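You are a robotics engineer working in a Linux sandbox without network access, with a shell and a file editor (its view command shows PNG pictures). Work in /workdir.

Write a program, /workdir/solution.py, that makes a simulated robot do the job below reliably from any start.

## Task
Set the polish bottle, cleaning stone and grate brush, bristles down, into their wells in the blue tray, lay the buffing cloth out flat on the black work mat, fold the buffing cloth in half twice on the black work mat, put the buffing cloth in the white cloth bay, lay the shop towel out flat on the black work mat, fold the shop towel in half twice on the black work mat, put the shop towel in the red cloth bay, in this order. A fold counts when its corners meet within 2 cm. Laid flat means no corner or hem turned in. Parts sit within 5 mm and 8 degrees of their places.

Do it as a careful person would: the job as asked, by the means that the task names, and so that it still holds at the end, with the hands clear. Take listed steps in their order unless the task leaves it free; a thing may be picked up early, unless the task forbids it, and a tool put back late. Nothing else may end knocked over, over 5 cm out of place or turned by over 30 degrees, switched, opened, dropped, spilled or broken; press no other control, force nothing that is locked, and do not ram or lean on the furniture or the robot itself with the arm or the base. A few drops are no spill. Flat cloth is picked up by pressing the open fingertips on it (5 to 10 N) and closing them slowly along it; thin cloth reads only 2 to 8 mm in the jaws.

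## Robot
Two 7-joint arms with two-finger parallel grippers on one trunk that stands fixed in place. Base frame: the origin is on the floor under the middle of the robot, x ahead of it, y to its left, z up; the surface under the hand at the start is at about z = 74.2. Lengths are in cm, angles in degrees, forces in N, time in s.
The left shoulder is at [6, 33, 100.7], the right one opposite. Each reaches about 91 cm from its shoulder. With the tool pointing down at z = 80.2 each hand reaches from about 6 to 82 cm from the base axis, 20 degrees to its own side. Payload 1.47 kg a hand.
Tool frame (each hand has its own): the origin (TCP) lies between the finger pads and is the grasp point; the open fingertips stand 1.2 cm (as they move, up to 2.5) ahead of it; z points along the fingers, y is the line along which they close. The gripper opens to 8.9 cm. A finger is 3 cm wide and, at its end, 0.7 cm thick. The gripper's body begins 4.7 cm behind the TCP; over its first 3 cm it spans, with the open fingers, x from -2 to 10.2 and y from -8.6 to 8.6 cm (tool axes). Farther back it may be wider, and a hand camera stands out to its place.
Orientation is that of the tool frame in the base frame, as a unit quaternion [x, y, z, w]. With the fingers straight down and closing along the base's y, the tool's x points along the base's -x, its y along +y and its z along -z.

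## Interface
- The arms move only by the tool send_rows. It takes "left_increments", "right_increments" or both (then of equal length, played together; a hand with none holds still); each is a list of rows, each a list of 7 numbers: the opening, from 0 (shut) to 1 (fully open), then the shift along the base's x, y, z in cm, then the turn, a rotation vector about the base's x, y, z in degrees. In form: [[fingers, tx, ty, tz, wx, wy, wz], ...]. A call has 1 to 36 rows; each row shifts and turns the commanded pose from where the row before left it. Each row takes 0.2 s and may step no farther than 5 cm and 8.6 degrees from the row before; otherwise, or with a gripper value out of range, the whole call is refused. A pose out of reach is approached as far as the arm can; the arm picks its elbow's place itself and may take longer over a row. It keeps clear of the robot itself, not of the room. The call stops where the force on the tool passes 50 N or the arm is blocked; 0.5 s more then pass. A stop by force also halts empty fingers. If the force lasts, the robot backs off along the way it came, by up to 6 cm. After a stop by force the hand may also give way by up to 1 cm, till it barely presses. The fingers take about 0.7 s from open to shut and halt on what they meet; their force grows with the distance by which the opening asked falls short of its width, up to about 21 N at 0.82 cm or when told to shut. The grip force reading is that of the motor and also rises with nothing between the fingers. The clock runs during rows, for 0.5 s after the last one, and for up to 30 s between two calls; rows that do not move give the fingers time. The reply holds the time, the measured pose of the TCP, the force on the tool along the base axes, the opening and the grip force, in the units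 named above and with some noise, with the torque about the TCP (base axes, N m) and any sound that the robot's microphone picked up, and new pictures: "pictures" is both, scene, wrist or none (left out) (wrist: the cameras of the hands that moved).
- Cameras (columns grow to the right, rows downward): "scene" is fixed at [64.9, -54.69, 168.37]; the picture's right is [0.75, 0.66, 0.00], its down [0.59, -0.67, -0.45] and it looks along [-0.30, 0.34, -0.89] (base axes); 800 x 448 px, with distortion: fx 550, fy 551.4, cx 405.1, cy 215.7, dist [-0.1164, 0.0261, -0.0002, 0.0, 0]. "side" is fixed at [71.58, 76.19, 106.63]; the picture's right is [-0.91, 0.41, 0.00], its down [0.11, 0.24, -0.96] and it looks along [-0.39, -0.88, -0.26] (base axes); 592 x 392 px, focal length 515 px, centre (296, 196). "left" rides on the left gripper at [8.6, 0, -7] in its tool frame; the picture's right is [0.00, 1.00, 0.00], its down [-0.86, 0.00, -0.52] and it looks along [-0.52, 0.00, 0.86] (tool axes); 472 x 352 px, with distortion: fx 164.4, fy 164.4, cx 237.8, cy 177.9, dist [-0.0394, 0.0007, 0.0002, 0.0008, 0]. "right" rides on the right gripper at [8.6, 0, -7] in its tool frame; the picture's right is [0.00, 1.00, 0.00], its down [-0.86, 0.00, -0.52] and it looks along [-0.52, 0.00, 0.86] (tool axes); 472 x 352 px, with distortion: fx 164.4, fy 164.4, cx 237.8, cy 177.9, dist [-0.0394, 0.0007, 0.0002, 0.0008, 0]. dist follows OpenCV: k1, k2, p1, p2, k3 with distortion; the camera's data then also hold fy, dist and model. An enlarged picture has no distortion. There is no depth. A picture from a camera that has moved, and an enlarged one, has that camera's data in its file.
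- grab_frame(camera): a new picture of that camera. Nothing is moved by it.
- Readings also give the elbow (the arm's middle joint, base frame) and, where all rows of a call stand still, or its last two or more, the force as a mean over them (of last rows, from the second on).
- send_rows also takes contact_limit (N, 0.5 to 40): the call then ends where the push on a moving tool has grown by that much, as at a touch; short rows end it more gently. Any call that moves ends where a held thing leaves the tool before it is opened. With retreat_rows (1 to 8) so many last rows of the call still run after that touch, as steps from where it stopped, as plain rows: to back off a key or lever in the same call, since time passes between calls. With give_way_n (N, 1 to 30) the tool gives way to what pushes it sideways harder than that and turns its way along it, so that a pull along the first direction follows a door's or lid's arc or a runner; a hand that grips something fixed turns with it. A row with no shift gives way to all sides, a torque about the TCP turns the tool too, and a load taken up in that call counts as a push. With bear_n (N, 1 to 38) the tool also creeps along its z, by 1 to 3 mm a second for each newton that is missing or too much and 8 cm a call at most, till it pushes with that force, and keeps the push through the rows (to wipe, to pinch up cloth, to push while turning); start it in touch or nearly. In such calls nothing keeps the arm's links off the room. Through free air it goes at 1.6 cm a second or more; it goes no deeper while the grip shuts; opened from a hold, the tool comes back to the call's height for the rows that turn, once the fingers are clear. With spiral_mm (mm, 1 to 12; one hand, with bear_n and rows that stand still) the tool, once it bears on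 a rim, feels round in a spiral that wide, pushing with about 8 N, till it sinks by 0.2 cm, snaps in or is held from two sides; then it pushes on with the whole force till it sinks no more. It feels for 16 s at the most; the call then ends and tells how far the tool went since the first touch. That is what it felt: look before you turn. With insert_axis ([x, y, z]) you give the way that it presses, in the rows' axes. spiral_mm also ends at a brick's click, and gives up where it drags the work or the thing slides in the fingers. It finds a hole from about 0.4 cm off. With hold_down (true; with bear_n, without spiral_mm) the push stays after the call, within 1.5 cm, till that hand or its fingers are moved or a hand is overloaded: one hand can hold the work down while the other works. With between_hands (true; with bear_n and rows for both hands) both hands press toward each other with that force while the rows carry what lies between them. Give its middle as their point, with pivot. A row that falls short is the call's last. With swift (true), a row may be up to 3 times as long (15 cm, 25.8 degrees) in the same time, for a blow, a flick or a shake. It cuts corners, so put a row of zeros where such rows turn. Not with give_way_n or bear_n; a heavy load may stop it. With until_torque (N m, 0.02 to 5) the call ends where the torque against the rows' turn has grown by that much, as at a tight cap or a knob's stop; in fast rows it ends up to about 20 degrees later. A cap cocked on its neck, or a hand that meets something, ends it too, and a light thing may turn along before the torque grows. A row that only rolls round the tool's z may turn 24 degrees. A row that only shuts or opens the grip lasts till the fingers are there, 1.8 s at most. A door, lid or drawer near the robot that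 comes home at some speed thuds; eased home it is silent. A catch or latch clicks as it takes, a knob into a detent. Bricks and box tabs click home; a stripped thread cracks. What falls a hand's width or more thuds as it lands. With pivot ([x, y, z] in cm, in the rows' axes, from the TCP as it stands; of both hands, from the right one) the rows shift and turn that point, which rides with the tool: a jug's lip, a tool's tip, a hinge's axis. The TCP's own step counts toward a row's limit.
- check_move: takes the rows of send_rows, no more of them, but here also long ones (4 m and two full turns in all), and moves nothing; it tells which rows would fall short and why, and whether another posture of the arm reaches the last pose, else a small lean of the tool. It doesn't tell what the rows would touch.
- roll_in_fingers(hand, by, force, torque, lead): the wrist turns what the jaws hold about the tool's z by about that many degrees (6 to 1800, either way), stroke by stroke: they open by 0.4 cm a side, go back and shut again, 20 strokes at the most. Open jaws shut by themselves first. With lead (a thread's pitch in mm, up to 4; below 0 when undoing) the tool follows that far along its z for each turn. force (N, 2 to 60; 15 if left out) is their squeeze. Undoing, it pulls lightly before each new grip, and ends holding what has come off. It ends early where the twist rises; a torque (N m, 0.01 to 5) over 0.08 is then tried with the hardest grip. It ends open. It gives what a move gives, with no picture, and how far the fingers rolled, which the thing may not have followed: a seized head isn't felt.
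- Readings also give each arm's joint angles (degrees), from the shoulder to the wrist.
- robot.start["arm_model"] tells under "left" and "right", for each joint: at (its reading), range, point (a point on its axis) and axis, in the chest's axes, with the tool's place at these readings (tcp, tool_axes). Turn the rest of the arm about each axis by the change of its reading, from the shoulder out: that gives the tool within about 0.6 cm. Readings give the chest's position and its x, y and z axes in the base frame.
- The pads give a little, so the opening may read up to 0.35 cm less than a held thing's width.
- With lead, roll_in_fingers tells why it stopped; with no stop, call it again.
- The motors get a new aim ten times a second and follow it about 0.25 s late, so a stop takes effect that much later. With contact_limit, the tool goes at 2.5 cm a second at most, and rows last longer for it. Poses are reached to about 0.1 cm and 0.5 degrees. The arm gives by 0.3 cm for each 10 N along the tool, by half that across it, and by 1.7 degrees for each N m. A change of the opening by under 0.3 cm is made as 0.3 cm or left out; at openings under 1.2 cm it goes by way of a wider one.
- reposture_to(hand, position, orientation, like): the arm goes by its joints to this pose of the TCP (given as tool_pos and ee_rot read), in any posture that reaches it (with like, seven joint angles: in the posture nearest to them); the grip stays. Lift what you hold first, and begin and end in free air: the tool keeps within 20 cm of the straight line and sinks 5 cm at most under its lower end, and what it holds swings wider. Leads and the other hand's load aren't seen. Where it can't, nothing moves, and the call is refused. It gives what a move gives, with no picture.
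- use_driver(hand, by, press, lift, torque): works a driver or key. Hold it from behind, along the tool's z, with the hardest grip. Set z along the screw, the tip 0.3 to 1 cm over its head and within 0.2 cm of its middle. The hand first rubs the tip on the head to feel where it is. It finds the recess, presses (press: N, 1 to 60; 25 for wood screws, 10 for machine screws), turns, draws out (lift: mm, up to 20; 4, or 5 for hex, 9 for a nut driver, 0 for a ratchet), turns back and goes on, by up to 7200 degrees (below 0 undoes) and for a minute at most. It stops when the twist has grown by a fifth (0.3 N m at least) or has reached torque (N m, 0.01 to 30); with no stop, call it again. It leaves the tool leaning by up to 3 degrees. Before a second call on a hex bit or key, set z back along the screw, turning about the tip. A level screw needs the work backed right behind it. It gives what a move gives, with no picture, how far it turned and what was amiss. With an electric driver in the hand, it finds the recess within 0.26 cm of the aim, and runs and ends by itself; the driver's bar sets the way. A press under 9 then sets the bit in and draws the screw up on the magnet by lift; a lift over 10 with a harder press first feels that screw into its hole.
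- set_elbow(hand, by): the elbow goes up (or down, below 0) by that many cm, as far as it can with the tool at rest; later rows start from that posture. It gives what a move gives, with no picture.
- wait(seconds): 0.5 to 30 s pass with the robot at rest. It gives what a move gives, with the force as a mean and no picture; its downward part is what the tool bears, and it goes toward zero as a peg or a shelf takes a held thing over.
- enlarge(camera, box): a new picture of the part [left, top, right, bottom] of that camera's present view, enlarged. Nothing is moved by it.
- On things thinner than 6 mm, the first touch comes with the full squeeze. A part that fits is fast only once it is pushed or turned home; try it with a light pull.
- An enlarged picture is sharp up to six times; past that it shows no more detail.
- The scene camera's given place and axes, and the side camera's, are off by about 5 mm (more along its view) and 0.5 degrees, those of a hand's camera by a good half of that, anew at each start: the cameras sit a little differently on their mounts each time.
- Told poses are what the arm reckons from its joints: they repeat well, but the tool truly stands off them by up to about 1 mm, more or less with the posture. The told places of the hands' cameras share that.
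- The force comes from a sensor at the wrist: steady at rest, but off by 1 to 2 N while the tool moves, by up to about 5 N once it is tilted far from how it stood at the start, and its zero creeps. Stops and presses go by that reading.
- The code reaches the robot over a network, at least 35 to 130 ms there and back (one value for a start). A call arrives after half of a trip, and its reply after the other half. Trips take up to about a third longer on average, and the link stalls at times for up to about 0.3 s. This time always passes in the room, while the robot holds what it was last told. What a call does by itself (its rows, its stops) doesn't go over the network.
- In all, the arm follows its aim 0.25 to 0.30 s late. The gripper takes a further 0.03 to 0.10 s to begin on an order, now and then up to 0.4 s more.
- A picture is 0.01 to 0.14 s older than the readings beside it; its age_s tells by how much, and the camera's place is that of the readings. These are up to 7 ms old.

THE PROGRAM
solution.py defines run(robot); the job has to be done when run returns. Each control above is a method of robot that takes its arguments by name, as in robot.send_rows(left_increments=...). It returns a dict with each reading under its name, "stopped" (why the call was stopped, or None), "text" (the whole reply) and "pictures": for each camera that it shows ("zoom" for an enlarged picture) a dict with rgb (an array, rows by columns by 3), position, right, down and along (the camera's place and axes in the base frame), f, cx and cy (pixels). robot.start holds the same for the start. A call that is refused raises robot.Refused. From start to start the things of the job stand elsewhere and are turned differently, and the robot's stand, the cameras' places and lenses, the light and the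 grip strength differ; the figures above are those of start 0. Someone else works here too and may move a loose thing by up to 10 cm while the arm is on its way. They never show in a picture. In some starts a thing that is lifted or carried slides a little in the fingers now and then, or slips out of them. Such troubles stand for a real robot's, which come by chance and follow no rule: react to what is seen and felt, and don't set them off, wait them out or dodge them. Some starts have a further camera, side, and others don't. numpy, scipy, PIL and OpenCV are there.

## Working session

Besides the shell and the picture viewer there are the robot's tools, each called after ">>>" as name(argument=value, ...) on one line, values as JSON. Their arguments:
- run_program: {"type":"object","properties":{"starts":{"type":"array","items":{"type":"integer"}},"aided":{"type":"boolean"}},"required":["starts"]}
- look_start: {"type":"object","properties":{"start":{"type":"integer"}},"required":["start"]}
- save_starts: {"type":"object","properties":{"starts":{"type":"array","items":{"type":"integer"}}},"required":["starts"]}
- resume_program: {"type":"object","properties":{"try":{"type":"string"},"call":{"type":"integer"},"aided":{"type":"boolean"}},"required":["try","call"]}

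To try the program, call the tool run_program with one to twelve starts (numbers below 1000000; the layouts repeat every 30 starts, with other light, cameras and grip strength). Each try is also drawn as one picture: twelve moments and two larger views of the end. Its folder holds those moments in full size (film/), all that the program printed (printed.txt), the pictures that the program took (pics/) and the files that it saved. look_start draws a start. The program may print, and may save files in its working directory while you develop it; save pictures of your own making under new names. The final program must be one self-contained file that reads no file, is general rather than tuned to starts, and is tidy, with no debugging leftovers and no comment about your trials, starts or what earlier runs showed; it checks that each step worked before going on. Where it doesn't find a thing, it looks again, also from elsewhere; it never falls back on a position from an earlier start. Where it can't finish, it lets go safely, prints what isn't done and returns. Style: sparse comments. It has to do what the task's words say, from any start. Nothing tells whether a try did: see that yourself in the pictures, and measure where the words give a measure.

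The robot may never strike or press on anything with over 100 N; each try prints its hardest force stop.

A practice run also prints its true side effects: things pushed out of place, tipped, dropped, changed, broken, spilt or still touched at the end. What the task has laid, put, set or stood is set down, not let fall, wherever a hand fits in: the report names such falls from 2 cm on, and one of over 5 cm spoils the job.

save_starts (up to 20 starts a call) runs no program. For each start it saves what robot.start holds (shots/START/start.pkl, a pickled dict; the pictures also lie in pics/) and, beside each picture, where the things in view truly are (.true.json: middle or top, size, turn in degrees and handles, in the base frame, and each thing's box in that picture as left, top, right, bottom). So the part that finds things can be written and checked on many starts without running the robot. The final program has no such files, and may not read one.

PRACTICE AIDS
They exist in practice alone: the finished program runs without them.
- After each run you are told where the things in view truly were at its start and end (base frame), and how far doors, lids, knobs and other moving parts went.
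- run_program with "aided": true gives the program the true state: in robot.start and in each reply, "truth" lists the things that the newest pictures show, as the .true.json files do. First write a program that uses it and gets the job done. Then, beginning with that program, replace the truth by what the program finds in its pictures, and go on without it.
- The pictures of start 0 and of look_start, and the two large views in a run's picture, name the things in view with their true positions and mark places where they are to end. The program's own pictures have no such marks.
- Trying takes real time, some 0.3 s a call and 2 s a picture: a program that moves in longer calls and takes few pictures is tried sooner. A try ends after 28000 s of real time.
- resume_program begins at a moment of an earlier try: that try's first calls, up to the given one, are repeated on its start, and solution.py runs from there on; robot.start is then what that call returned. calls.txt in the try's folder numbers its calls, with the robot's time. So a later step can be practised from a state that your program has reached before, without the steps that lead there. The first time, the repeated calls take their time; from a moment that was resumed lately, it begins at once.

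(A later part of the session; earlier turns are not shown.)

View /workdir/view/scene0.png

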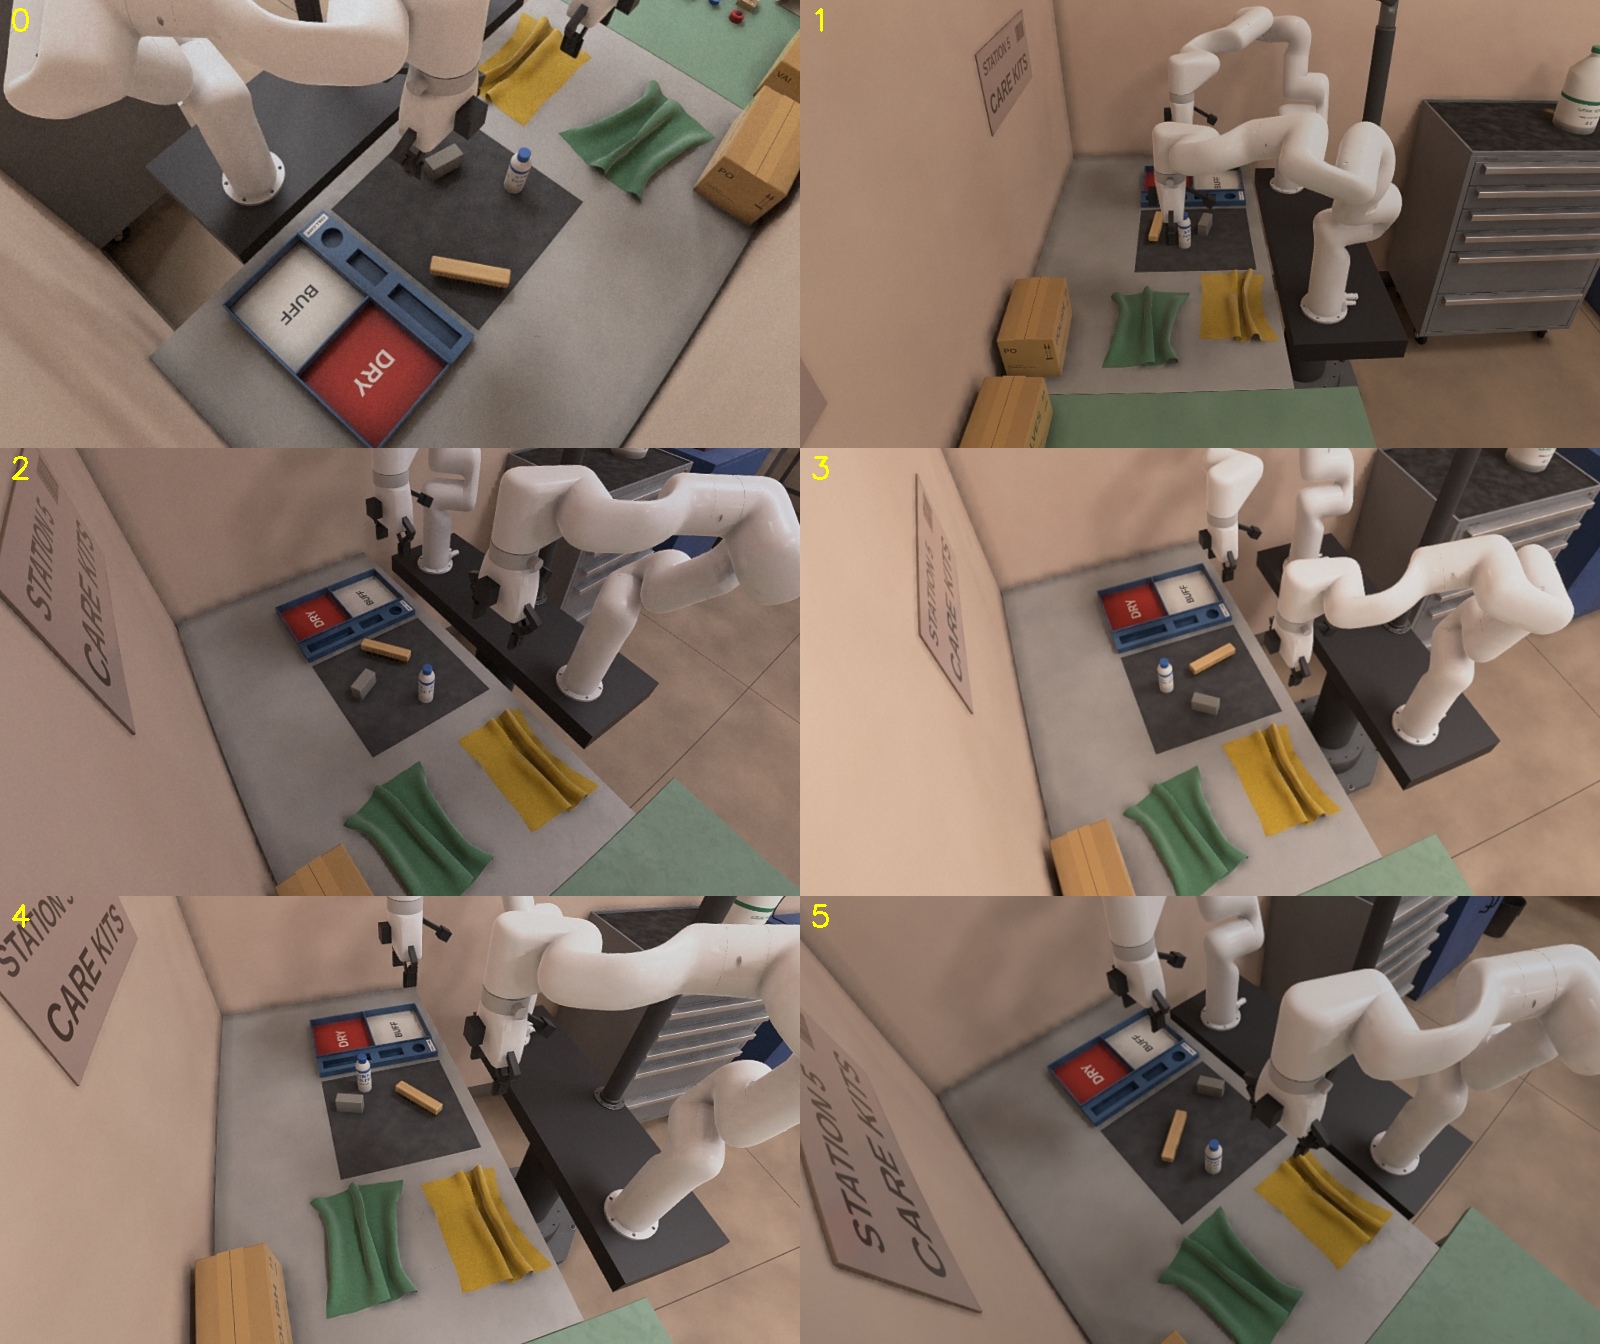

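View /workdir/view/scene1.png

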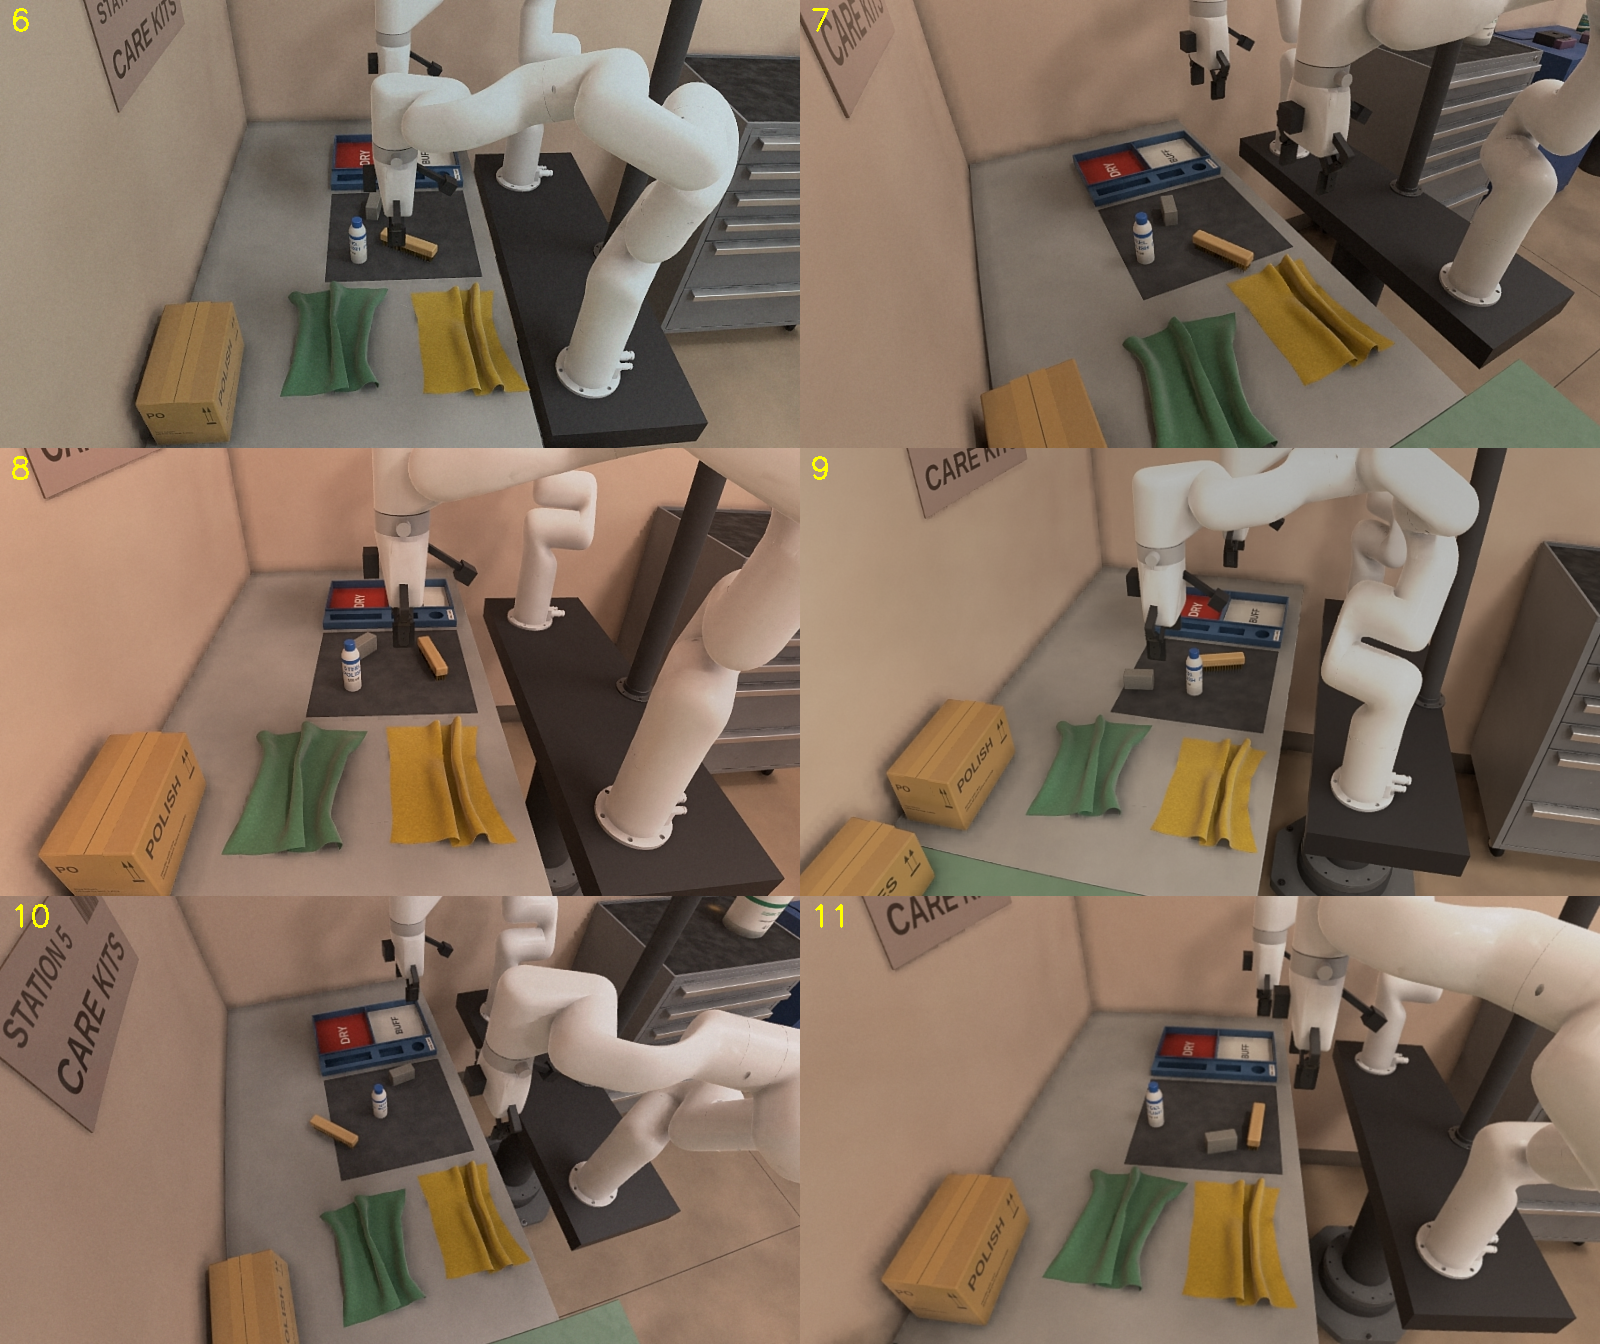

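```bash
cd /workdir; cat > dev/summ2.py <<'E'
import pickle, json, numpy as np
for s in range(30):
    d=pickle.load(open(f'shots/{s}/start.pkl','rb'))
    T={}
    for c in d['pictures']:
        for t in json.load(open(f'shots/{s}/pics/000_{c}.true.json'))['things']: T[t['name']]=t
    m=np.array(T['black work mat']['top'][:2])
    f=lambda n:(np.round(np.array(T[n]['centre'][:2])-m,1).tolist(),T[n].get('yaw'))
    oc=np.array(T['shop towel']['own_corners'])[:,:2]; ob=np.array(T['buffing cloth']['own_corners'])[:,:2]
    print(s,len(d['pictures']),m,T['black work mat']['yaw'],'tray',f('care kit tray'),'bot',f('polish bottle')[0],'st',f('cleaning stone'),T['cleaning stone']['size'],'br',f('grate brush'),T['grate brush']['tilt'],'buf',f('buffing cloth')[0],'tow',f('shop towel')[0], 'maxx',oc[:,0].max(), 'minx',ob[:,0].min(), [n for n in T if n not in('polish bottle','cleaning stone','grate brush','buffing cloth','shop towel','black work mat','white cloth bay','red cloth bay','care kit tray')])
E
python3 dev/summ2.py
```

```text
0 4 [ 40.6 -11.1] -90.0 tray ([0.0, -31.0], -90.0) bot [5.4, 10.6] st ([-7.6, 4.6], -17.0) [3.1, 7.1, 4.2] br ([10.5, -10.2], -60.0) 0 buf [-10.7, 37.4] tow [19.0, 37.8] maxx 72.2 minx 19.6 []
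1 4 [40.6 -1.1] -90.0 tray ([0.0, -31.0], -90.0) bot [3.1, 4.1] st ([-3.6, -4.2], 163.0) [3.1, 7.1, 4.2] br ([12.0, -3.0], 173.0) 0 buf [-10.6, 31.8] tow [13.3, 39.6] maxx 64.4 minx 19.8 ['polish carton']
2 4 [45.6  3.9] -90.0 tray ([0.0, -31.0], -90.0) bot [-2.2, 9.5] st ([9.7, -1.7], -63.0) [3.1, 7.1, 4.2] br ([-1.3, -8.4], -144.0) 0 buf [-10.5, 37.9] tow [19.4, 37.7] maxx 76.9 minx 25.0 []
3 4 [55.6 -1.1] -90.0 tray ([0.0, -31.0], -90.0) bot [8.7, -1.9] st ([1.1, 8.3], 52.0) [3.1, 7.1, 4.2] br ([-6.2, -4.9], 103.0) 0 buf [-8.6, 33.7] tow [17.6, 38.7] maxx 86.0 minx 36.5 []
4 4 [ 50.6 -11.1] -90.0 tray ([0.0, -31.0], -90.0) bot [6.2, -11.1] st ([11.6, -4.6], 70.0) [3.1, 7.1, 4.2] br ([-6.6, -1.3], -144.0) 0 buf [-10.2, 36.1] tow [15.6, 33.3] maxx 76.7 minx 29.4 []
5 4 [40.6 -6.1] -90.0 tray ([0.0, -31.0], -90.0) bot [2.8, 10.7] st ([-12.4, -7.0], -147.0) [3.1, 7.1, 4.2] br ([5.0, -1.4], 125.0) 0 buf [-10.4, 34.9] tow [18.1, 33.6] maxx 70.7 minx 19.6 []
6 4 [ 40.6 -11.1] -90.0 tray ([0.0, -31.0], -90.0) bot [10.3, 9.5] st ([6.5, -8.3], -10.0) [3.1, 7.1, 4.2] br ([-1.5, 7.2], 59.0) 0 buf [-11.4, 34.3] tow [15.0, 32.8] maxx 66.5 minx 18.3 []
7 4 [ 50.6 -11.1] -90.0 tray ([0.0, -31.0], -90.0) bot [13.4, 5.8] st ([2.9, -5.9], -14.0) [3.1, 7.1, 4.2] br ([-1.9, 12.6], 29.0) 0 buf [-8.6, 33.7] tow [16.8, 38.8] maxx 79.5 minx 31.5 []
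8 4 [ 45.6 -11.1] -90.0 tray ([0.0, -31.0], -90.0) bot [8.6, 7.0] st ([6.8, -6.2], -41.0) [3.1, 7.1, 4.2] br ([-9.8, -0.9], 14.0) 0 buf [-8.6, 33.7] tow [16.7, 34.4] maxx 72.7 minx 26.5 []
9 4 [45.6  3.9] -90.0 tray ([0.0, -31.0], -90.0) bot [0.4, 5.0] st ([14.2, 5.9], 100.0) [3.1, 7.1, 4.2] br ([-3.0, -5.6], 109.0) 0 buf [-10.6, 35.2] tow [16.0, 34.4] maxx 74.0 minx 24.5 []
10 4 [50.6 -1.1] -90.0 tray ([0.0, -31.0], -90.0) bot [3.8, -1.1] st ([-5.0, -11.6], -79.0) [3.1, 7.1, 4.2] br ([17.4, 3.1], 46.0) 0 buf [-10.8, 33.8] tow [13.7, 36.3] maxx 75.3 minx 29.5 []
11 4 [55.6 -1.1] -90.0 tray ([0.0, -31.0], -90.0) bot [13.0, 2.0] st ([-3.7, 9.6], 107.0) [3.1, 7.1, 4.2] br ([-12.0, 3.2], -6.0) 0 buf [-8.6, 33.7] tow [15.3, 33.1] maxx 82.1 minx 36.5 []
12 4 [50.6 -1.1] -90.0 tray ([0.0, -31.0], -90.0) bot [-5.4, -5.2] st ([6.4, -0.8], -51.0) [3.1, 7.1, 4.2] br ([8.6, 7.3], 80.0) 0 buf [-11.1, 37.4] tow [15.0, 36.3] maxx 78.2 minx 28.9 []
13 4 [ 50.6 -11.1] -90.0 tray ([0.0, -31.0], -90.0) bot [4.8, -7.3] st ([3.1, 3.8], 176.0) [3.1, 7.1, 4.2] br ([-12.5, -5.8], 15.0) 0 buf [-10.8, 35.4] tow [14.6, 36.7] maxx 76.0 minx 29.1 []
14 4 [50.6 -6.1] -90.0 tray ([0.0, -31.0], -90.0) bot [-2.5, 5.6] st ([15.1, -11.6], -140.0) [3.1, 7.1, 4.2] br ([0.2, -6.6], -134.0) 0 buf [-8.6, 33.7] tow [16.7, 38.8] maxx 78.0 minx 31.5 []
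15 4 [45.6 -1.1] -90.0 tray ([0.0, -31.0], -90.0) bot [-1.8, -9.0] st ([-4.2, -1.9], -124.0) [3.1, 7.1, 4.2] br ([9.7, -2.9], -67.0) 0 buf [-10.4, 34.1] tow [18.6, 36.3] maxx 77.2 minx 24.3 []
16 4 [40.6 -1.1] -90.0 tray ([0.0, -31.0], -90.0) bot [-13.4, 11.9] st ([-10.5, -7.1], -154.0) [3.1, 7.1, 4.2] br ([5.1, -9.4], -119.0) 0 buf [-10.7, 33.9] tow [15.7, 36.8] maxx 69.6 minx 18.2 []
17 4 [ 50.6 -11.1] -90.0 tray ([0.0, -31.0], -90.0) bot [10.8, -4.9] st ([18.2, 3.5], -42.0) [3.1, 7.1, 4.2] br ([-4.5, 6.7], -93.0) 0 buf [-10.4, 36.5] tow [15.0, 33.4] maxx 76.1 minx 29.2 []
18 4 [50.6 -1.1] -90.0 tray ([0.0, -31.0], -90.0) bot [10.2, -10.5] st ([2.8, 4.1], 70.0) [3.1, 7.1, 4.2] br ([-6.1, -5.9], 7.0) 0 buf [-8.6, 33.7] tow [18.2, 38.1] maxx 79.8 minx 31.5 []
19 4 [40.6 -6.1] -90.0 tray ([0.0, -31.0], -90.0) bot [-9.6, -5.5] st ([9.7, -7.1], -27.0) [3.1, 7.1, 4.2] br ([-1.6, 6.8], 28.0) 0 buf [-8.6, 33.7] tow [15.2, 35.0] maxx 66.6 minx 21.5 []
20 4 [ 40.6 -11.1] -90.0 tray ([0.0, -31.0], -90.0) bot [-8.1, -2.6] st ([12.2, 2.0], -90.0) [3.1, 7.1, 4.2] br ([3.5, -6.8], -9.0) 0 buf [-11.6, 39.3] tow [15.3, 35.7] maxx 69.9 minx 18.3 []
21 4 [50.6 -1.1] -90.0 tray ([0.0, -31.0], -90.0) bot [11.9, -11.1] st ([5.4, 2.1], 112.0) [3.1, 7.1, 4.2] br ([-4.4, -1.7], -169.0) 0 buf [-8.6, 33.7] tow [18.4, 36.5] maxx 79.6 minx 31.5 []
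22 4 [ 50.6 -11.1] -90.0 tray ([0.0, -31.0], -90.0) bot [4.0, 0.4] st ([-4.4, 3.0], 39.0) [3.1, 7.1, 4.2] br ([12.1, 0.8], 23.0) 0 buf [-8.6, 33.7] tow [18.7, 37.2] maxx 80.9 minx 31.5 []
23 4 [50.6 -1.1] -90.0 tray ([0.0, -31.0], -90.0) bot [7.1, -9.4] st ([18.1, -5.1], -88.0) [3.1, 7.1, 4.2] br ([1.2, 3.2], -63.0) 0 buf [-11.1, 36.2] tow [18.9, 35.5] maxx 81.0 minx 28.4 []
24 4 [45.6 -1.1] -90.0 tray ([0.0, -31.0], -90.0) bot [-9.5, 7.0] st ([2.5, -4.7], 88.0) [3.1, 7.1, 4.2] br ([15.0, 4.7], 111.0) 0 buf [-10.7, 33.7] tow [14.0, 35.8] maxx 71.3 minx 23.6 []
25 4 [55.6 -1.1] -90.0 tray ([0.0, -31.0], -90.0) bot [10.1, 1.4] st ([-9.2, -6.9], -36.0) [3.1, 7.1, 4.2] br ([6.0, -12.1], -60.0) 0 buf [-8.6, 33.7] tow [16.5, 37.3] maxx 83.1 minx 36.5 []
26 4 [40.6 -1.1] -90.0 tray ([0.0, -31.0], -90.0) bot [2.8, -8.5] st ([-1.6, -0.3], -54.0) [3.1, 7.1, 4.2] br ([10.7, 3.7], -150.0) 0 buf [-11.0, 39.2] tow [16.5, 37.5] maxx 69.2 minx 18.9 []
27 4 [40.6 -6.1] -90.0 tray ([0.0, -31.0], -90.0) bot [4.0, -5.7] st ([-3.6, -6.1], -107.0) [3.1, 7.1, 4.2] br ([0.1, 6.8], -146.0) 0 buf [-11.1, 32.2] tow [14.1, 37.4] maxx 65.6 minx 19.1 []
28 4 [ 50.6 -11.1] -90.0 tray ([0.0, -31.0], -90.0) bot [4.5, -10.5] st ([12.8, 2.1], 173.0) [3.1, 7.1, 4.2] br ([-5.8, -3.4], 79.0) 0 buf [-11.1, 33.7] tow [16.6, 33.6] maxx 81.8 minx 29.0 []
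29 4 [ 40.6 -11.1] -90.0 tray ([0.0, -31.0], -90.0) bot [-1.9, -11.6] st ([11.6, -3.3], -17.0) [3.1, 7.1, 4.2] br ([-8.5, 0.9], -111.0) 0 buf [-10.2, 35.5] tow [15.1, 37.8] maxx 67.8 minx 19.2 []
```

```bash
cd /workdir; cat > dev/lib0.py <<'E'
import numpy as np, cv2, time, pickle, os
from scipy.spatial.transform import Rotation as Rot
np.set_printoptions(precision=2, suppress=True, linewidth=200)
DOWN = np.diag([-1., 1., -1.])
def Rz(a): return Rot.from_euler('z', a, degrees=True).as_matrix()
def ori(yaw, pitch=0., roll=0.):
    return Rz(yaw) @ DOWN @ Rot.from_euler('yx', [pitch, roll], degrees=True).as_matrix()
class Bot:
    def __init__(s, robot):
        s.r = robot; s.last = robot.start; s.truth = {}
        s.grip = {h: min(1, robot.start[h + '_opening'] / 8.9) for h in ('left', 'right')}
        s.take(robot.start); s.n = 0
    def take(s, r):
        if 'left_tool_pos' in r: s.last = r
        for t in r.get('truth', []) or []: s.truth[t['name']] = t
        return r
    def pos(s, h): return np.array(s.last[h + '_tool_pos'], float)
    def R(s, h): return Rot.from_quat(s.last[h + '_ee_rot']).as_matrix()
    def yaw(s, h):
        x = s.R(h)[:, 0]; return np.degrees(np.arctan2(-x[1], -x[0]))
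    def show(s, tag, hs=('left', 'right')):
        r = s.last
        print(tag, 't', r['time_s'], 'stop', r['stopped'], *[f"| {h[0]} {s.pos(h)} yaw {s.yaw(h):.1f} F {r[h+'_ft_force']} op {r[h+'_opening']} gf {r[h+'_gripper_force']}" for h in hs])
    def rows(s, **kw):
        n = max(len(kw.get(h + '_increments', [])) for h in ('left', 'right'))
        for i in range(0, n, 36):
            k = dict(kw)
            for h in ('left', 'right'):
                if h + '_increments' in k:
                    k[h + '_increments'] = [[float(v) for v in row] for row in k[h + '_increments'][i:i + 36]]
                    s.grip[h] = k[h + '_increments'][-1][0]
            r = s.take(s.r.send_rows(**k))
            if r['stopped']: break
        return r
    def path(s, paths, step=4., turn=8., **kw):
        "paths: hand -> list of (pos, R or None, grip or None)"
        out = {h: [] for h in paths}
        cur = {h: (s.pos(h), s.R(h), s.grip[h]) for h in paths}
        for i in range(len(next(iter(paths.values())))):
            seg = {}; n = 1
            for h, p in paths.items():
                q, R, g = (list(p[i]) + [None, None])[:3]
                q = cur[h][0] if q is None else np.array(q, float)
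                R = cur[h][1] if R is None else R
                g = cur[h][2] if g is None else g
                d = q - cur[h][0]; w = Rot.from_matrix(R @ cur[h][1].T).as_rotvec(degrees=True)
                n = max(n, int(np.ceil(np.linalg.norm(d) / step)), int(np.ceil(np.linalg.norm(w) / turn)))
                seg[h] = (d, w, g); cur[h] = (q, R, g)
            for h, (d, w, g) in seg.items(): out[h] += [[g, *(d / n), *(w / n)]] * n
        return s.rows(**{h + '_increments': v for h, v in out.items()}, **kw)
    def go(s, h, p=None, R=None, g=None, **kw): return s.path({h: [(p, R, g)]}, **kw)
    def keep(s, name, pic):
        pickle.dump(pic, open(f'{name}.pkl', 'wb'))
    def snap(s, cam, name=None):
        r = s.take(s.r.grab_frame(camera=cam)); p = r['pictures'][cam]
        if name: s.keep(name, dict(p, truth=r.get('truth'), pose={k: v for k, v in s.last.items() if k != 'pictures'}))
        return p
    def zoom(s, cam, box, name=None):
        r = s.take(s.r.enlarge(camera=cam, box=[int(v) for v in box])); p = r['pictures']['zoom']
        if name: s.keep(name, dict(p, truth=r.get('truth'), pose={k: v for k, v in s.last.items() if k != 'pictures'}))
        return p
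E
cat > dev/e1.py <<'E'
def run(robot):
    t0 = time.time()
    b = Bot(robot)
    print(os.getcwd(), os.listdir('.'))
    T = b.truth
    tr = np.array(T['care kit tray']['centre'])
    r = b.go('right', [tr[0], tr[1] + 9, 92], ori(0))
    print(r['text']); print(r.keys()); print(time.time() - t0)
    p = b.snap('right', 'a0'); print(time.time() - t0)
    r = robot.enlarge(camera='right', box=[136, 20, 336, 220]); print(r['text']); print({k: (v if k != 'rgb' else v.shape) for k, v in r['pictures']['zoom'].items()}); print(time.time() - t0)
    r = robot.enlarge(camera='right', box=[0, 0, 472, 352]); print({k: (v if k != 'rgb' else v.shape) for k, v in r['pictures']['zoom'].items()}); print(time.time() - t0)
    r = b.go('right', [tr[0], tr[1] + 9, 92], ori(-90)); b.show('yaw-90'); print(b.last['right_joint angles'], time.time() - t0)
    b.snap('right', 'a1'); b.zoom('right', [36, 0, 436, 220], 'a1z')
    b.zoom('right', [60, 0, 240, 180], 'a1z1'); b.zoom('right', [230, 0, 410, 180], 'a1z2')
    print(time.time() - t0)
    print(robot.check_move(right_increments=[[1, 60, 0, 0, 0, 0, 0]]))
    print(robot.check_move(right_increments=[[1, 0, 0, 0, 0, 0, 170]])['text'])
    print(robot.check_move(right_increments=[[1, 0, 0, 0, 0, 0, -170]])['text'])
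    print(robot.wait(seconds=10)['text']); print(time.time() - t0)
    b.zoom('side', [130, 150, 400, 290], 'side')
    b.zoom('scene', [220, 140, 560, 380], 'scene')
E
cat dev/lib0.py dev/e1.py > solution.py
```

```text
(no output)
```

>>> run_program(starts=[0], aided=true)

```text
start 0: the program ran to its end; ended at 16 s after 15 calls; force stops 0; side effects: none; picture: runs/003_start0/film.png
truly, at the start (base frame, cm): polish bottle middle [46.0, -0.5, 80.1], turned 168.0 degrees; cleaning stone middle [33.0, -6.5, 76.3], turned -17.0 degrees; grate brush middle [51.1, -21.3, 76.1], turned -60.0 degrees; buffing cloth middle [29.9, 26.3, 74.5], its own corners [[19.6, 39.8, 74.1], [20.8, 13.5, 74.1], [39.4, 12.4, 74.1], [40.0, 38.9, 74.1]], 64% lying open; black work mat top [40.6, -11.1, 74.2], turned -90.0 degrees; white cloth bay top [31.6, -45.3, 74.3], turned -90.0 degrees; shop towel middle [59.6, 26.7, 74.9], its own corners [[54.1, 40.9, 74.1], [45.8, 15.9, 74.2], [67.5, 12.9, 74.1], [72.2, 38.2, 74.1]], 61% lying open; red cloth bay top [49.6, -45.3, 74.3], turned -90.0 degrees; care kit tray middle [40.6, -42.1, 75.5], turned -90.0 degrees
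truly, at the end (base frame, cm): polish bottle middle [46.0, -0.5, 80.1], turned 168.0 degrees; cleaning stone middle [33.0, -6.5, 76.3], turned -17.0 degrees; grate brush middle [51.1, -21.3, 76.1], turned -60.0 degrees; buffing cloth middle [29.9, 26.3, 74.5], its own corners [[19.6, 39.8, 74.1], [20.8, 13.5, 74.1], [39.4, 12.4, 74.1], [40.0, 38.9, 74.1]], 64% lying open; black work mat top [40.6, -11.1, 74.2], turned -90.0 degrees; white cloth bay top [31.6, -45.3, 74.3], turned -90.0 degrees; shop towel middle [59.6, 26.7, 74.9], its own corners [[54.1, 40.9, 74.1], [45.8, 15.9, 74.2], [67.5, 12.9, 74.1], [72.2, 38.2, 74.1]], 61% lying open; red cloth bay top [49.6, -45.3, 74.3], turned -90.0 degrees; care kit tray middle [40.6, -42.1, 75.5], turned -90.0 degrees
 1: the arm is stretched; short by 24.2 cm and 0.0 degrees; no clear posture reaches the last pose from here)', 'truth': [{'name': 'polish bottle', 'centre': [46.0, -0.5, 80.1], 'size': [3.8, 3.8, 11.9], 'yaw': 168.0, 'tilt': 0, 'foot_top_z': [74.2, 86.1]}, {'name': 'cleaning stone', 'centre': [33.0, -6.5, 76.3], 'size': [3.1, 7.1, 4.2], 'yaw': -17.0, 'tilt': 0, 'foot_top_z': [74.2, 78.4]}, {'name': 'grate brush', 'centre': [51.1, -21.3, 76.1], 'size': [2.9, 14.1, 3.8], 'yaw': -60.0, 'tilt': 0, 'foot_top_z': [74.2, 78.0]}, {'name': 'buffing cloth', 'centre': [29.9, 26.3, 74.5], 'corners': [[40.0, 38.9, 74.1], [19.6, 39.8, 74.1], [20.8, 13.5, 74.1], [39.4, 12.4, 74.1]], 'top_z': 76.7, 'own_corners': [[19.6, 39.8, 74.1], [20.8, 13.5, 74.1], [39.4, 12.4, 74.1], [40.0, 38.9, 74.1]], 'lies_open': 0.64}, {'name': 'black work mat', 'top': [40.6, -11.1, 74.2], 'size': [33.6, 36.0], 'yaw': -90.0}, {'name': 'white cloth bay', 'top': [31.6, -45.3, 74.3], 'size': [18.0, 17.6], 'yaw': -90.0}, {'name': 'shop towel', 'centre':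 [59.6, 26.7, 74.9], 'corners': [[53.7, 40.7, 75.2], [45.8, 15.9, 74.2], [67.5, 12.9, 74.1], [72.2, 38.2, 74.1]], 'top_z': 77.6, 'own_corners': [[54.1, 40.9, 74.1], [45.8, 15.9, 74.2], [67.5, 12.9, 74.1], [72.2, 38.2, 74.1]], 'lies_open': 0.61}, {'name': 'red cloth bay', 'top': [49.6, -45.3, 74.3], 'size': [18.0, 17.6], 'yaw': -90.0}, {'name': 'care kit tray', 'centre': [40.6, -42.1, 75.5], 'size': [25.2, 36.4, 3.0], 'yaw': -90.0, 'tilt': 0, 'foot_top_z': [74.0, 77.0]}], 'pictures': {}}
right hand would fall short: row 1 (row 1: joint 2, 7 at its end (1 is at the shoulder); short by 0.1 cm and 20.0 degrees; another posture of the arm reaches the last pose)
every row is in reach
time_s: 16.1
left_tool_pos: [44.24, 13.6, 103.87]
left_ee_rot: [0.0, 1.0, 0.0, 0.0]
left_ft_force: [0.0, 0.1, 0.0]
left_mean force: [-0.02, -0.18, -0.01]
left_wrist_torque: [0.0, 0.01, 0.0]
left_opening: 8.9
left_gripper_force: 0.1
left_joint angles: [46.1, -10.3, -17.6, 115.7, -3.2, 74.2, -150.4]
left_elbow: [6.88, 34.3, 130.4]
right_tool_pos: [40.54, -33.11, 92.02]
right_ee_rot: [0.707, 0.707, 0.0, 0.003]
right_ft_force: [0.3, -0.1, 0.2]
right_mean force: [0.45, -0.2, 0.19]
right_wrist_torque: [0.01, 0.04, 0.01]
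right_opening: 8.9
right_gripper_force: 0.0
right_joint angles: [48.4, -30.2, -45.3, 145.0, -24.7, 59.5, -69.7]
right_elbow: [1.11, -44.1, 127.89]
chest position: [0.01, -0.0, 100.7]
chest axes: [[1.0, 0.0, 0.0], [0.0, 1.0, 0.0], [0.0, 0.0, 1.0]]
17.016332387924194
```

```bash
cd /workdir; ls -R runs/003_start0 | head -60; cut -c1-400 runs/003_start0/printed.txt | head -60; cat runs/003_start0/calls.txt | cut -c1-200
```

```text
runs/003_start0:
a0.pkl
a1.pkl
a1z.pkl
a1z1.pkl
a1z2.pkl
calls.txt
film
film.png
pics
printed.txt
scene.pkl
side.pkl
solution.py

runs/003_start0/film:
00_0s.png
01_0s.png
02_5s.png
03_5s.png
04_5s.png
05_5s.png
06_16s.png
07_16s.png
08_16s.png
09_16s.png
10_16s.png
11_16s.png

runs/003_start0/pics:
000_left.json
000_left.png
000_right.json
000_right.png
000_scene.json
000_scene.png
000_side.json
000_side.png
002_right.json
002_right.png
003_zoom.json
003_zoom.png
004_zoom.json
004_zoom.png
007_right.json
007_right.png
008_zoom.json
008_zoom.png
009_zoom.json
009_zoom.png
010_zoom.json
010_zoom.png
016_zoom.json
016_zoom.png
017_zoom.json
017_zoom.png
/workdir/runs/003_start0 ['.link', 'solution.py', 'printed.txt', 'pics']
time_s: 1.8
left_tool_pos: [44.24, 13.59, 103.87]
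left_ee_rot: [0.0, 1.0, 0.0, 0.0]
left_ft_force: [0.2, -0.2, -0.1]
left_wrist_torque: [0.03, 0.03, 0.0]
left_opening: 8.9
left_gripper_force: 0.0
left_joint angles: [46.1, -10.3, -17.6, 115.7, -3.2, 74.2, -150.4]
left_elbow: [6.88, 34.3, 130.4]
right_tool_pos: [40.57, -33.11, 92.01]
right_ee_rot: [-0.001, 1.0, -0.001, 0.0]
right_ft_force: [0.4, -0.3, 0.0]
right_wrist_torque: [0.05, 0.07, 0.01]
right_opening: 8.9
right_gripper_force: 0.0
right_joint angles: [66.8, -43.6, -59.5, 143.1, -39.8, 68.4, -147.1]
right_elbow: [3.0, -51.62, 123.7]
right joints allow a turn about the tool's z of: [360.0, -50.0]
chest position: [0.01, -0.0, 100.7]
chest axes: [[1.0, -0.0001, 0.0], [0.0001, 1.0, 0.0], [0.0, 0.0, 1.0]]
dict_keys(['stopped', 'text', 'time_s', 'left_tool_pos', 'left_ee_rot', 'left_ft_force', 'left_wrist_torque', 'left_opening', 'left_gripper_force', 'left_joint angles', 'left_elbow', 'right_tool_pos', 'right_ee_rot', 'right_ft_force', 'right_wrist_torque', 'right_opening', 'right_gripper_force', 'right_joint angles', 'right_elbow', "right joints allow a turn about the tool's z of", 'chest position
1.6499207019805908
2.3185245990753174
1.67 times; it has an f, cx and cy of its own
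{'position': array([ 31.94, -33.12,  98.89]), 'right': array([-0.,  1., -0.]), 'down': array([0.86, 0.  , 0.52]), 'along': array([ 0.52, -0.  , -0.86]), 'f': 273.9, 'cx': 239.8, 'cy': 279.3, 'age_s': 0.025, 'rgb': (351, 472, 3)}
2.8663809299468994
{'position': array([ 31.94, -33.11,  98.9 ]), 'right': array([-0.,  1., -0.]), 'down': array([0.86, 0.  , 0.52]), 'along': array([ 0.52, -0.  , -0.86]), 'f': 135.2, 'cx': 239.4, 'cy': 177.9, 'age_s': 0.048, 'rgb': (351, 472, 3)}
3.310560464859009
yaw-90 t 5.0 stop None | l [ 44.25  13.6  103.86] yaw -0.0 F [0.0, -0.2, 0.0] op 8.9 gf 0.0 | r [ 40.55 -33.11  92.02] yaw -90.2 F [0.6, -0.4, 0.3] op 8.9 gf 0.1
[48.3, -30.1, -45.2, 145.0, -24.7, 59.4, -69.5] 6.5770263671875
8.893600940704346
{'stopped': None, 'text': 'right hand would fall short: row 1 (row 1: the arm is stretched; short by 24.2 cm and 0.0 degrees; no clear posture reaches the last pose from here)', 'right hand would fall short': 'row 1 (row 1: the arm is stretched; short by 24.2 cm and 0.0 degrees; no clear posture reaches the last pose from here)', 'truth': [{'name': 'polish bottle', 'centre': [46.0, -0.5, 80.1], 's
right hand would fall short: row 1 (row 1: joint 2, 7 at its end (1 is at the shoulder); short by 0.1 cm and 20.0 degrees; another posture of the arm reaches the last pose)
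every row is in reach
time_s: 16.1
left_tool_pos: [44.24, 13.6, 103.87]
left_ee_rot: [0.0, 1.0, 0.0, 0.0]
left_ft_force: [0.0, 0.1, 0.0]
left_mean force: [-0.02, -0.18, -0.01]
left_wrist_torque: [0.0, 0.01, 0.0]
left_opening: 8.9
left_gripper_force: 0.1
left_joint angles: [46.1, -10.3, -17.6, 115.7, -3.2, 74.2, -150.4]
left_elbow: [6.88, 34.3, 130.4]
right_tool_pos: [40.54, -33.11, 92.02]
right_ee_rot: [0.707, 0.707, 0.0, 0.003]
right_ft_force: [0.3, -0.1, 0.2]
right_mean force: [0.45, -0.2, 0.19]
right_wrist_torque: [0.01, 0.04, 0.01]
right_opening: 8.9
right_gripper_force: 0.0
right_joint angles: [48.4, -30.2, -45.3, 145.0, -24.7, 59.5, -69.7]
right_elbow: [1.11, -44.1, 127.89]
chest position: [0.01, -0.0, 100.7]
chest axes: [[1.0, 0.0, 0.0], [0.0, 1.0, 0.0], [0.0, 0.0, 1.0]]
17.016332387924194
1 1.8 s send_rows
2 1.8 s grab_frame
3 1.9 s enlarge
4 2.0 s enlarge
5 5.0 s send_rows
6 5.1 s grab_frame
7 5.2 s enlarge
8 5.2 s enlarge
9 5.3 s enlarge
10 5.4 s check_move
11 5.5 s check_move
12 5.6 s check_move
13 16.1 s wait
14 16.2 s enlarge
15 16.3 s enlarge
```

```bash
cd /workdir; cat > dev/mt.py <<'E'
import sys, cv2, numpy as np
# usage: mt.py out cols width files...
out, cols, w = sys.argv[1], int(sys.argv[2]), int(sys.argv[3])
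ims = []
for f in sys.argv[4:]:
    im = cv2.imread(f); h = int(im.shape[0] * w / im.shape[1])
    im = cv2.resize(im, (w, h), interpolation=cv2.INTER_CUBIC if w > im.shape[1] else cv2.INTER_AREA)
    cv2.putText(im, f.split('/')[-1][:-4], (4, 14), 0, .5, (0, 255, 255), 1); ims.append(im)
rows = []
for i in range(0, len(ims), cols):
    r = ims[i:i + cols]; H = max(x.shape[0] for x in r)
    r = [np.vstack([x, np.zeros((H - x.shape[0], w, 3), np.uint8)]) for x in r]
    r += [np.zeros((H, w, 3), np.uint8)] * (cols - len(r)); rows.append(np.hstack(r))
cv2.imwrite(out, np.vstack(rows))
E
P=runs/003_start0/pics; python3 dev/mt.py view/m.png 3 560 $P/002_right.png $P/004_zoom.png $P/007_right.png $P/009_zoom.png $P/010_zoom.png $P/008_zoom.png $P/016_zoom.png $P/017_zoom.png
```

```text
(no output)
```

View /workdir/view/m.png

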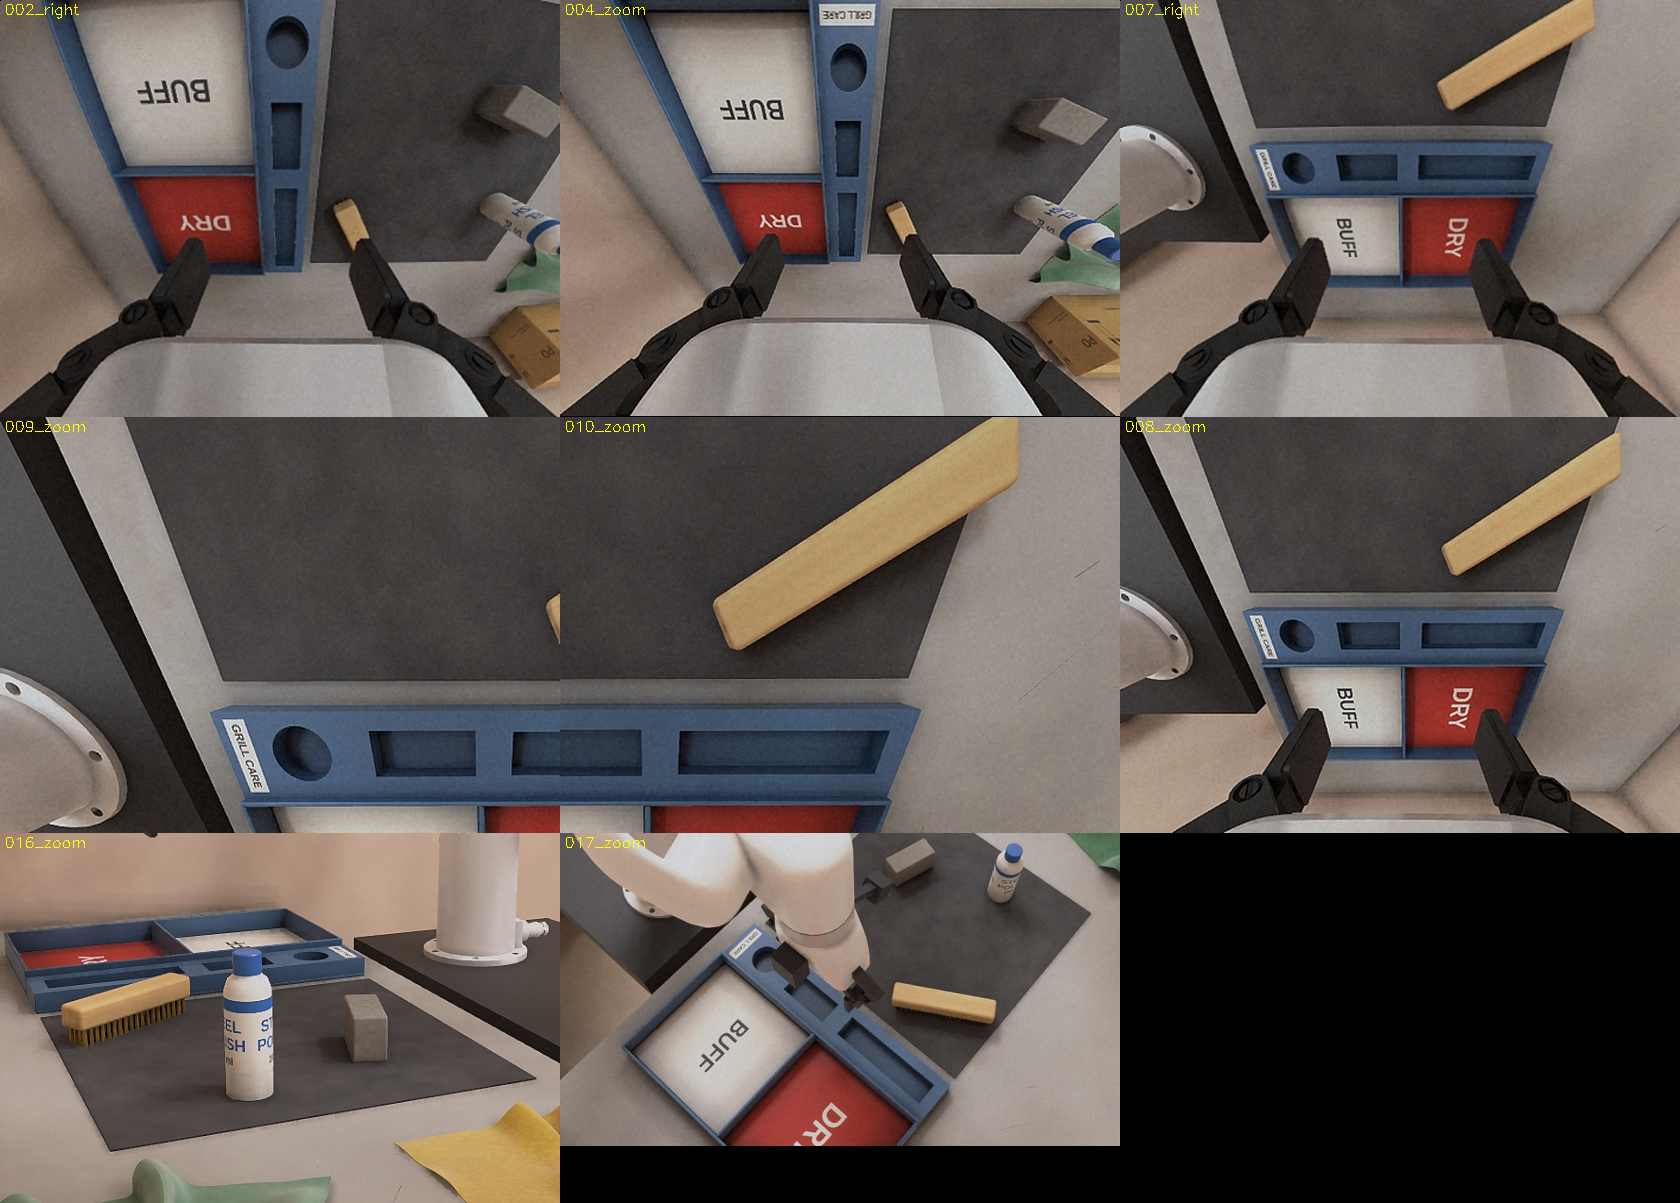

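```bash
cd /workdir; cat > dev/geo.py <<'E'
import numpy as np, cv2, pickle, json
np.set_printoptions(precision=2, suppress=True, linewidth=200)
def proj(p, X):
    X = np.asarray(X, float); d = X - np.asarray(p['position'])
    z = d @ np.asarray(p['along']); x = d @ np.asarray(p['right']) / z; y = d @ np.asarray(p['down']) / z
    if p.get('dist') is not None:
        k1, k2, p1, p2, k3 = p['dist']; r2 = x * x + y * y; k = 1 + r2 * (k1 + r2 * (k2 + r2 * k3))
        x, y = x * k + 2 * p1 * x * y + p2 * (r2 + 2 * x * x), y * k + p1 * (r2 + 2 * y * y) + 2 * p2 * x * y
    return np.stack([p['cx'] + p['f'] * x, p['cy'] + p.get('fy', p['f']) * y], -1)
def ortho(p, x0, x1, y0, y1, z, res=10):
    xs = np.arange(x0, x1, 1 / res); ys = np.arange(y0, y1, 1 / res)
    X, Y = np.meshgrid(xs, ys, indexing='ij')
    uv = proj(p, np.stack([X, Y, np.full_like(X, z)], -1)).astype(np.float32)
    return cv2.remap(p['rgb'], uv[..., 0] - .5, uv[..., 1] - .5, cv2.INTER_CUBIC)
def load(f):
    if f.endswith('.pkl'): return pickle.load(open(f, 'rb'))
    p = json.load(open(f[:-4] + '.json')); p['rgb'] = cv2.imread(f)[:, :, ::-1].copy(); return p
E
cat > dev/t1.py <<'E'
import sys; sys.path.insert(0,'dev')
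from geo import *
R='runs/003_start0/'
ims=[]
for f,z in (('a0',76),('a1z1',76),('a1z2',76),('a0',76.5),('a1z1',76.5),('a1z2',76.5)):
    im=ortho(load(R+f+'.pkl'),20,62,-39,-27,z,20)[:,:,::-1].copy()
    im=np.clip(im*1.5,0,255).astype(np.uint8)
    for i in range(0,840,100): cv2.line(im,(0,i),(8,i),(0,255,255)); cv2.putText(im,str(20+i//20),(10,i+4),0,.35,(0,255,255))
    for j in range(0,240,20): cv2.line(im,(j,0),(j,8),(0,255,255))
    ims.append(im)
cv2.imwrite('view/m.png',np.hstack(ims))
E
python3 dev/t1.py
```

```text
(no output)
```

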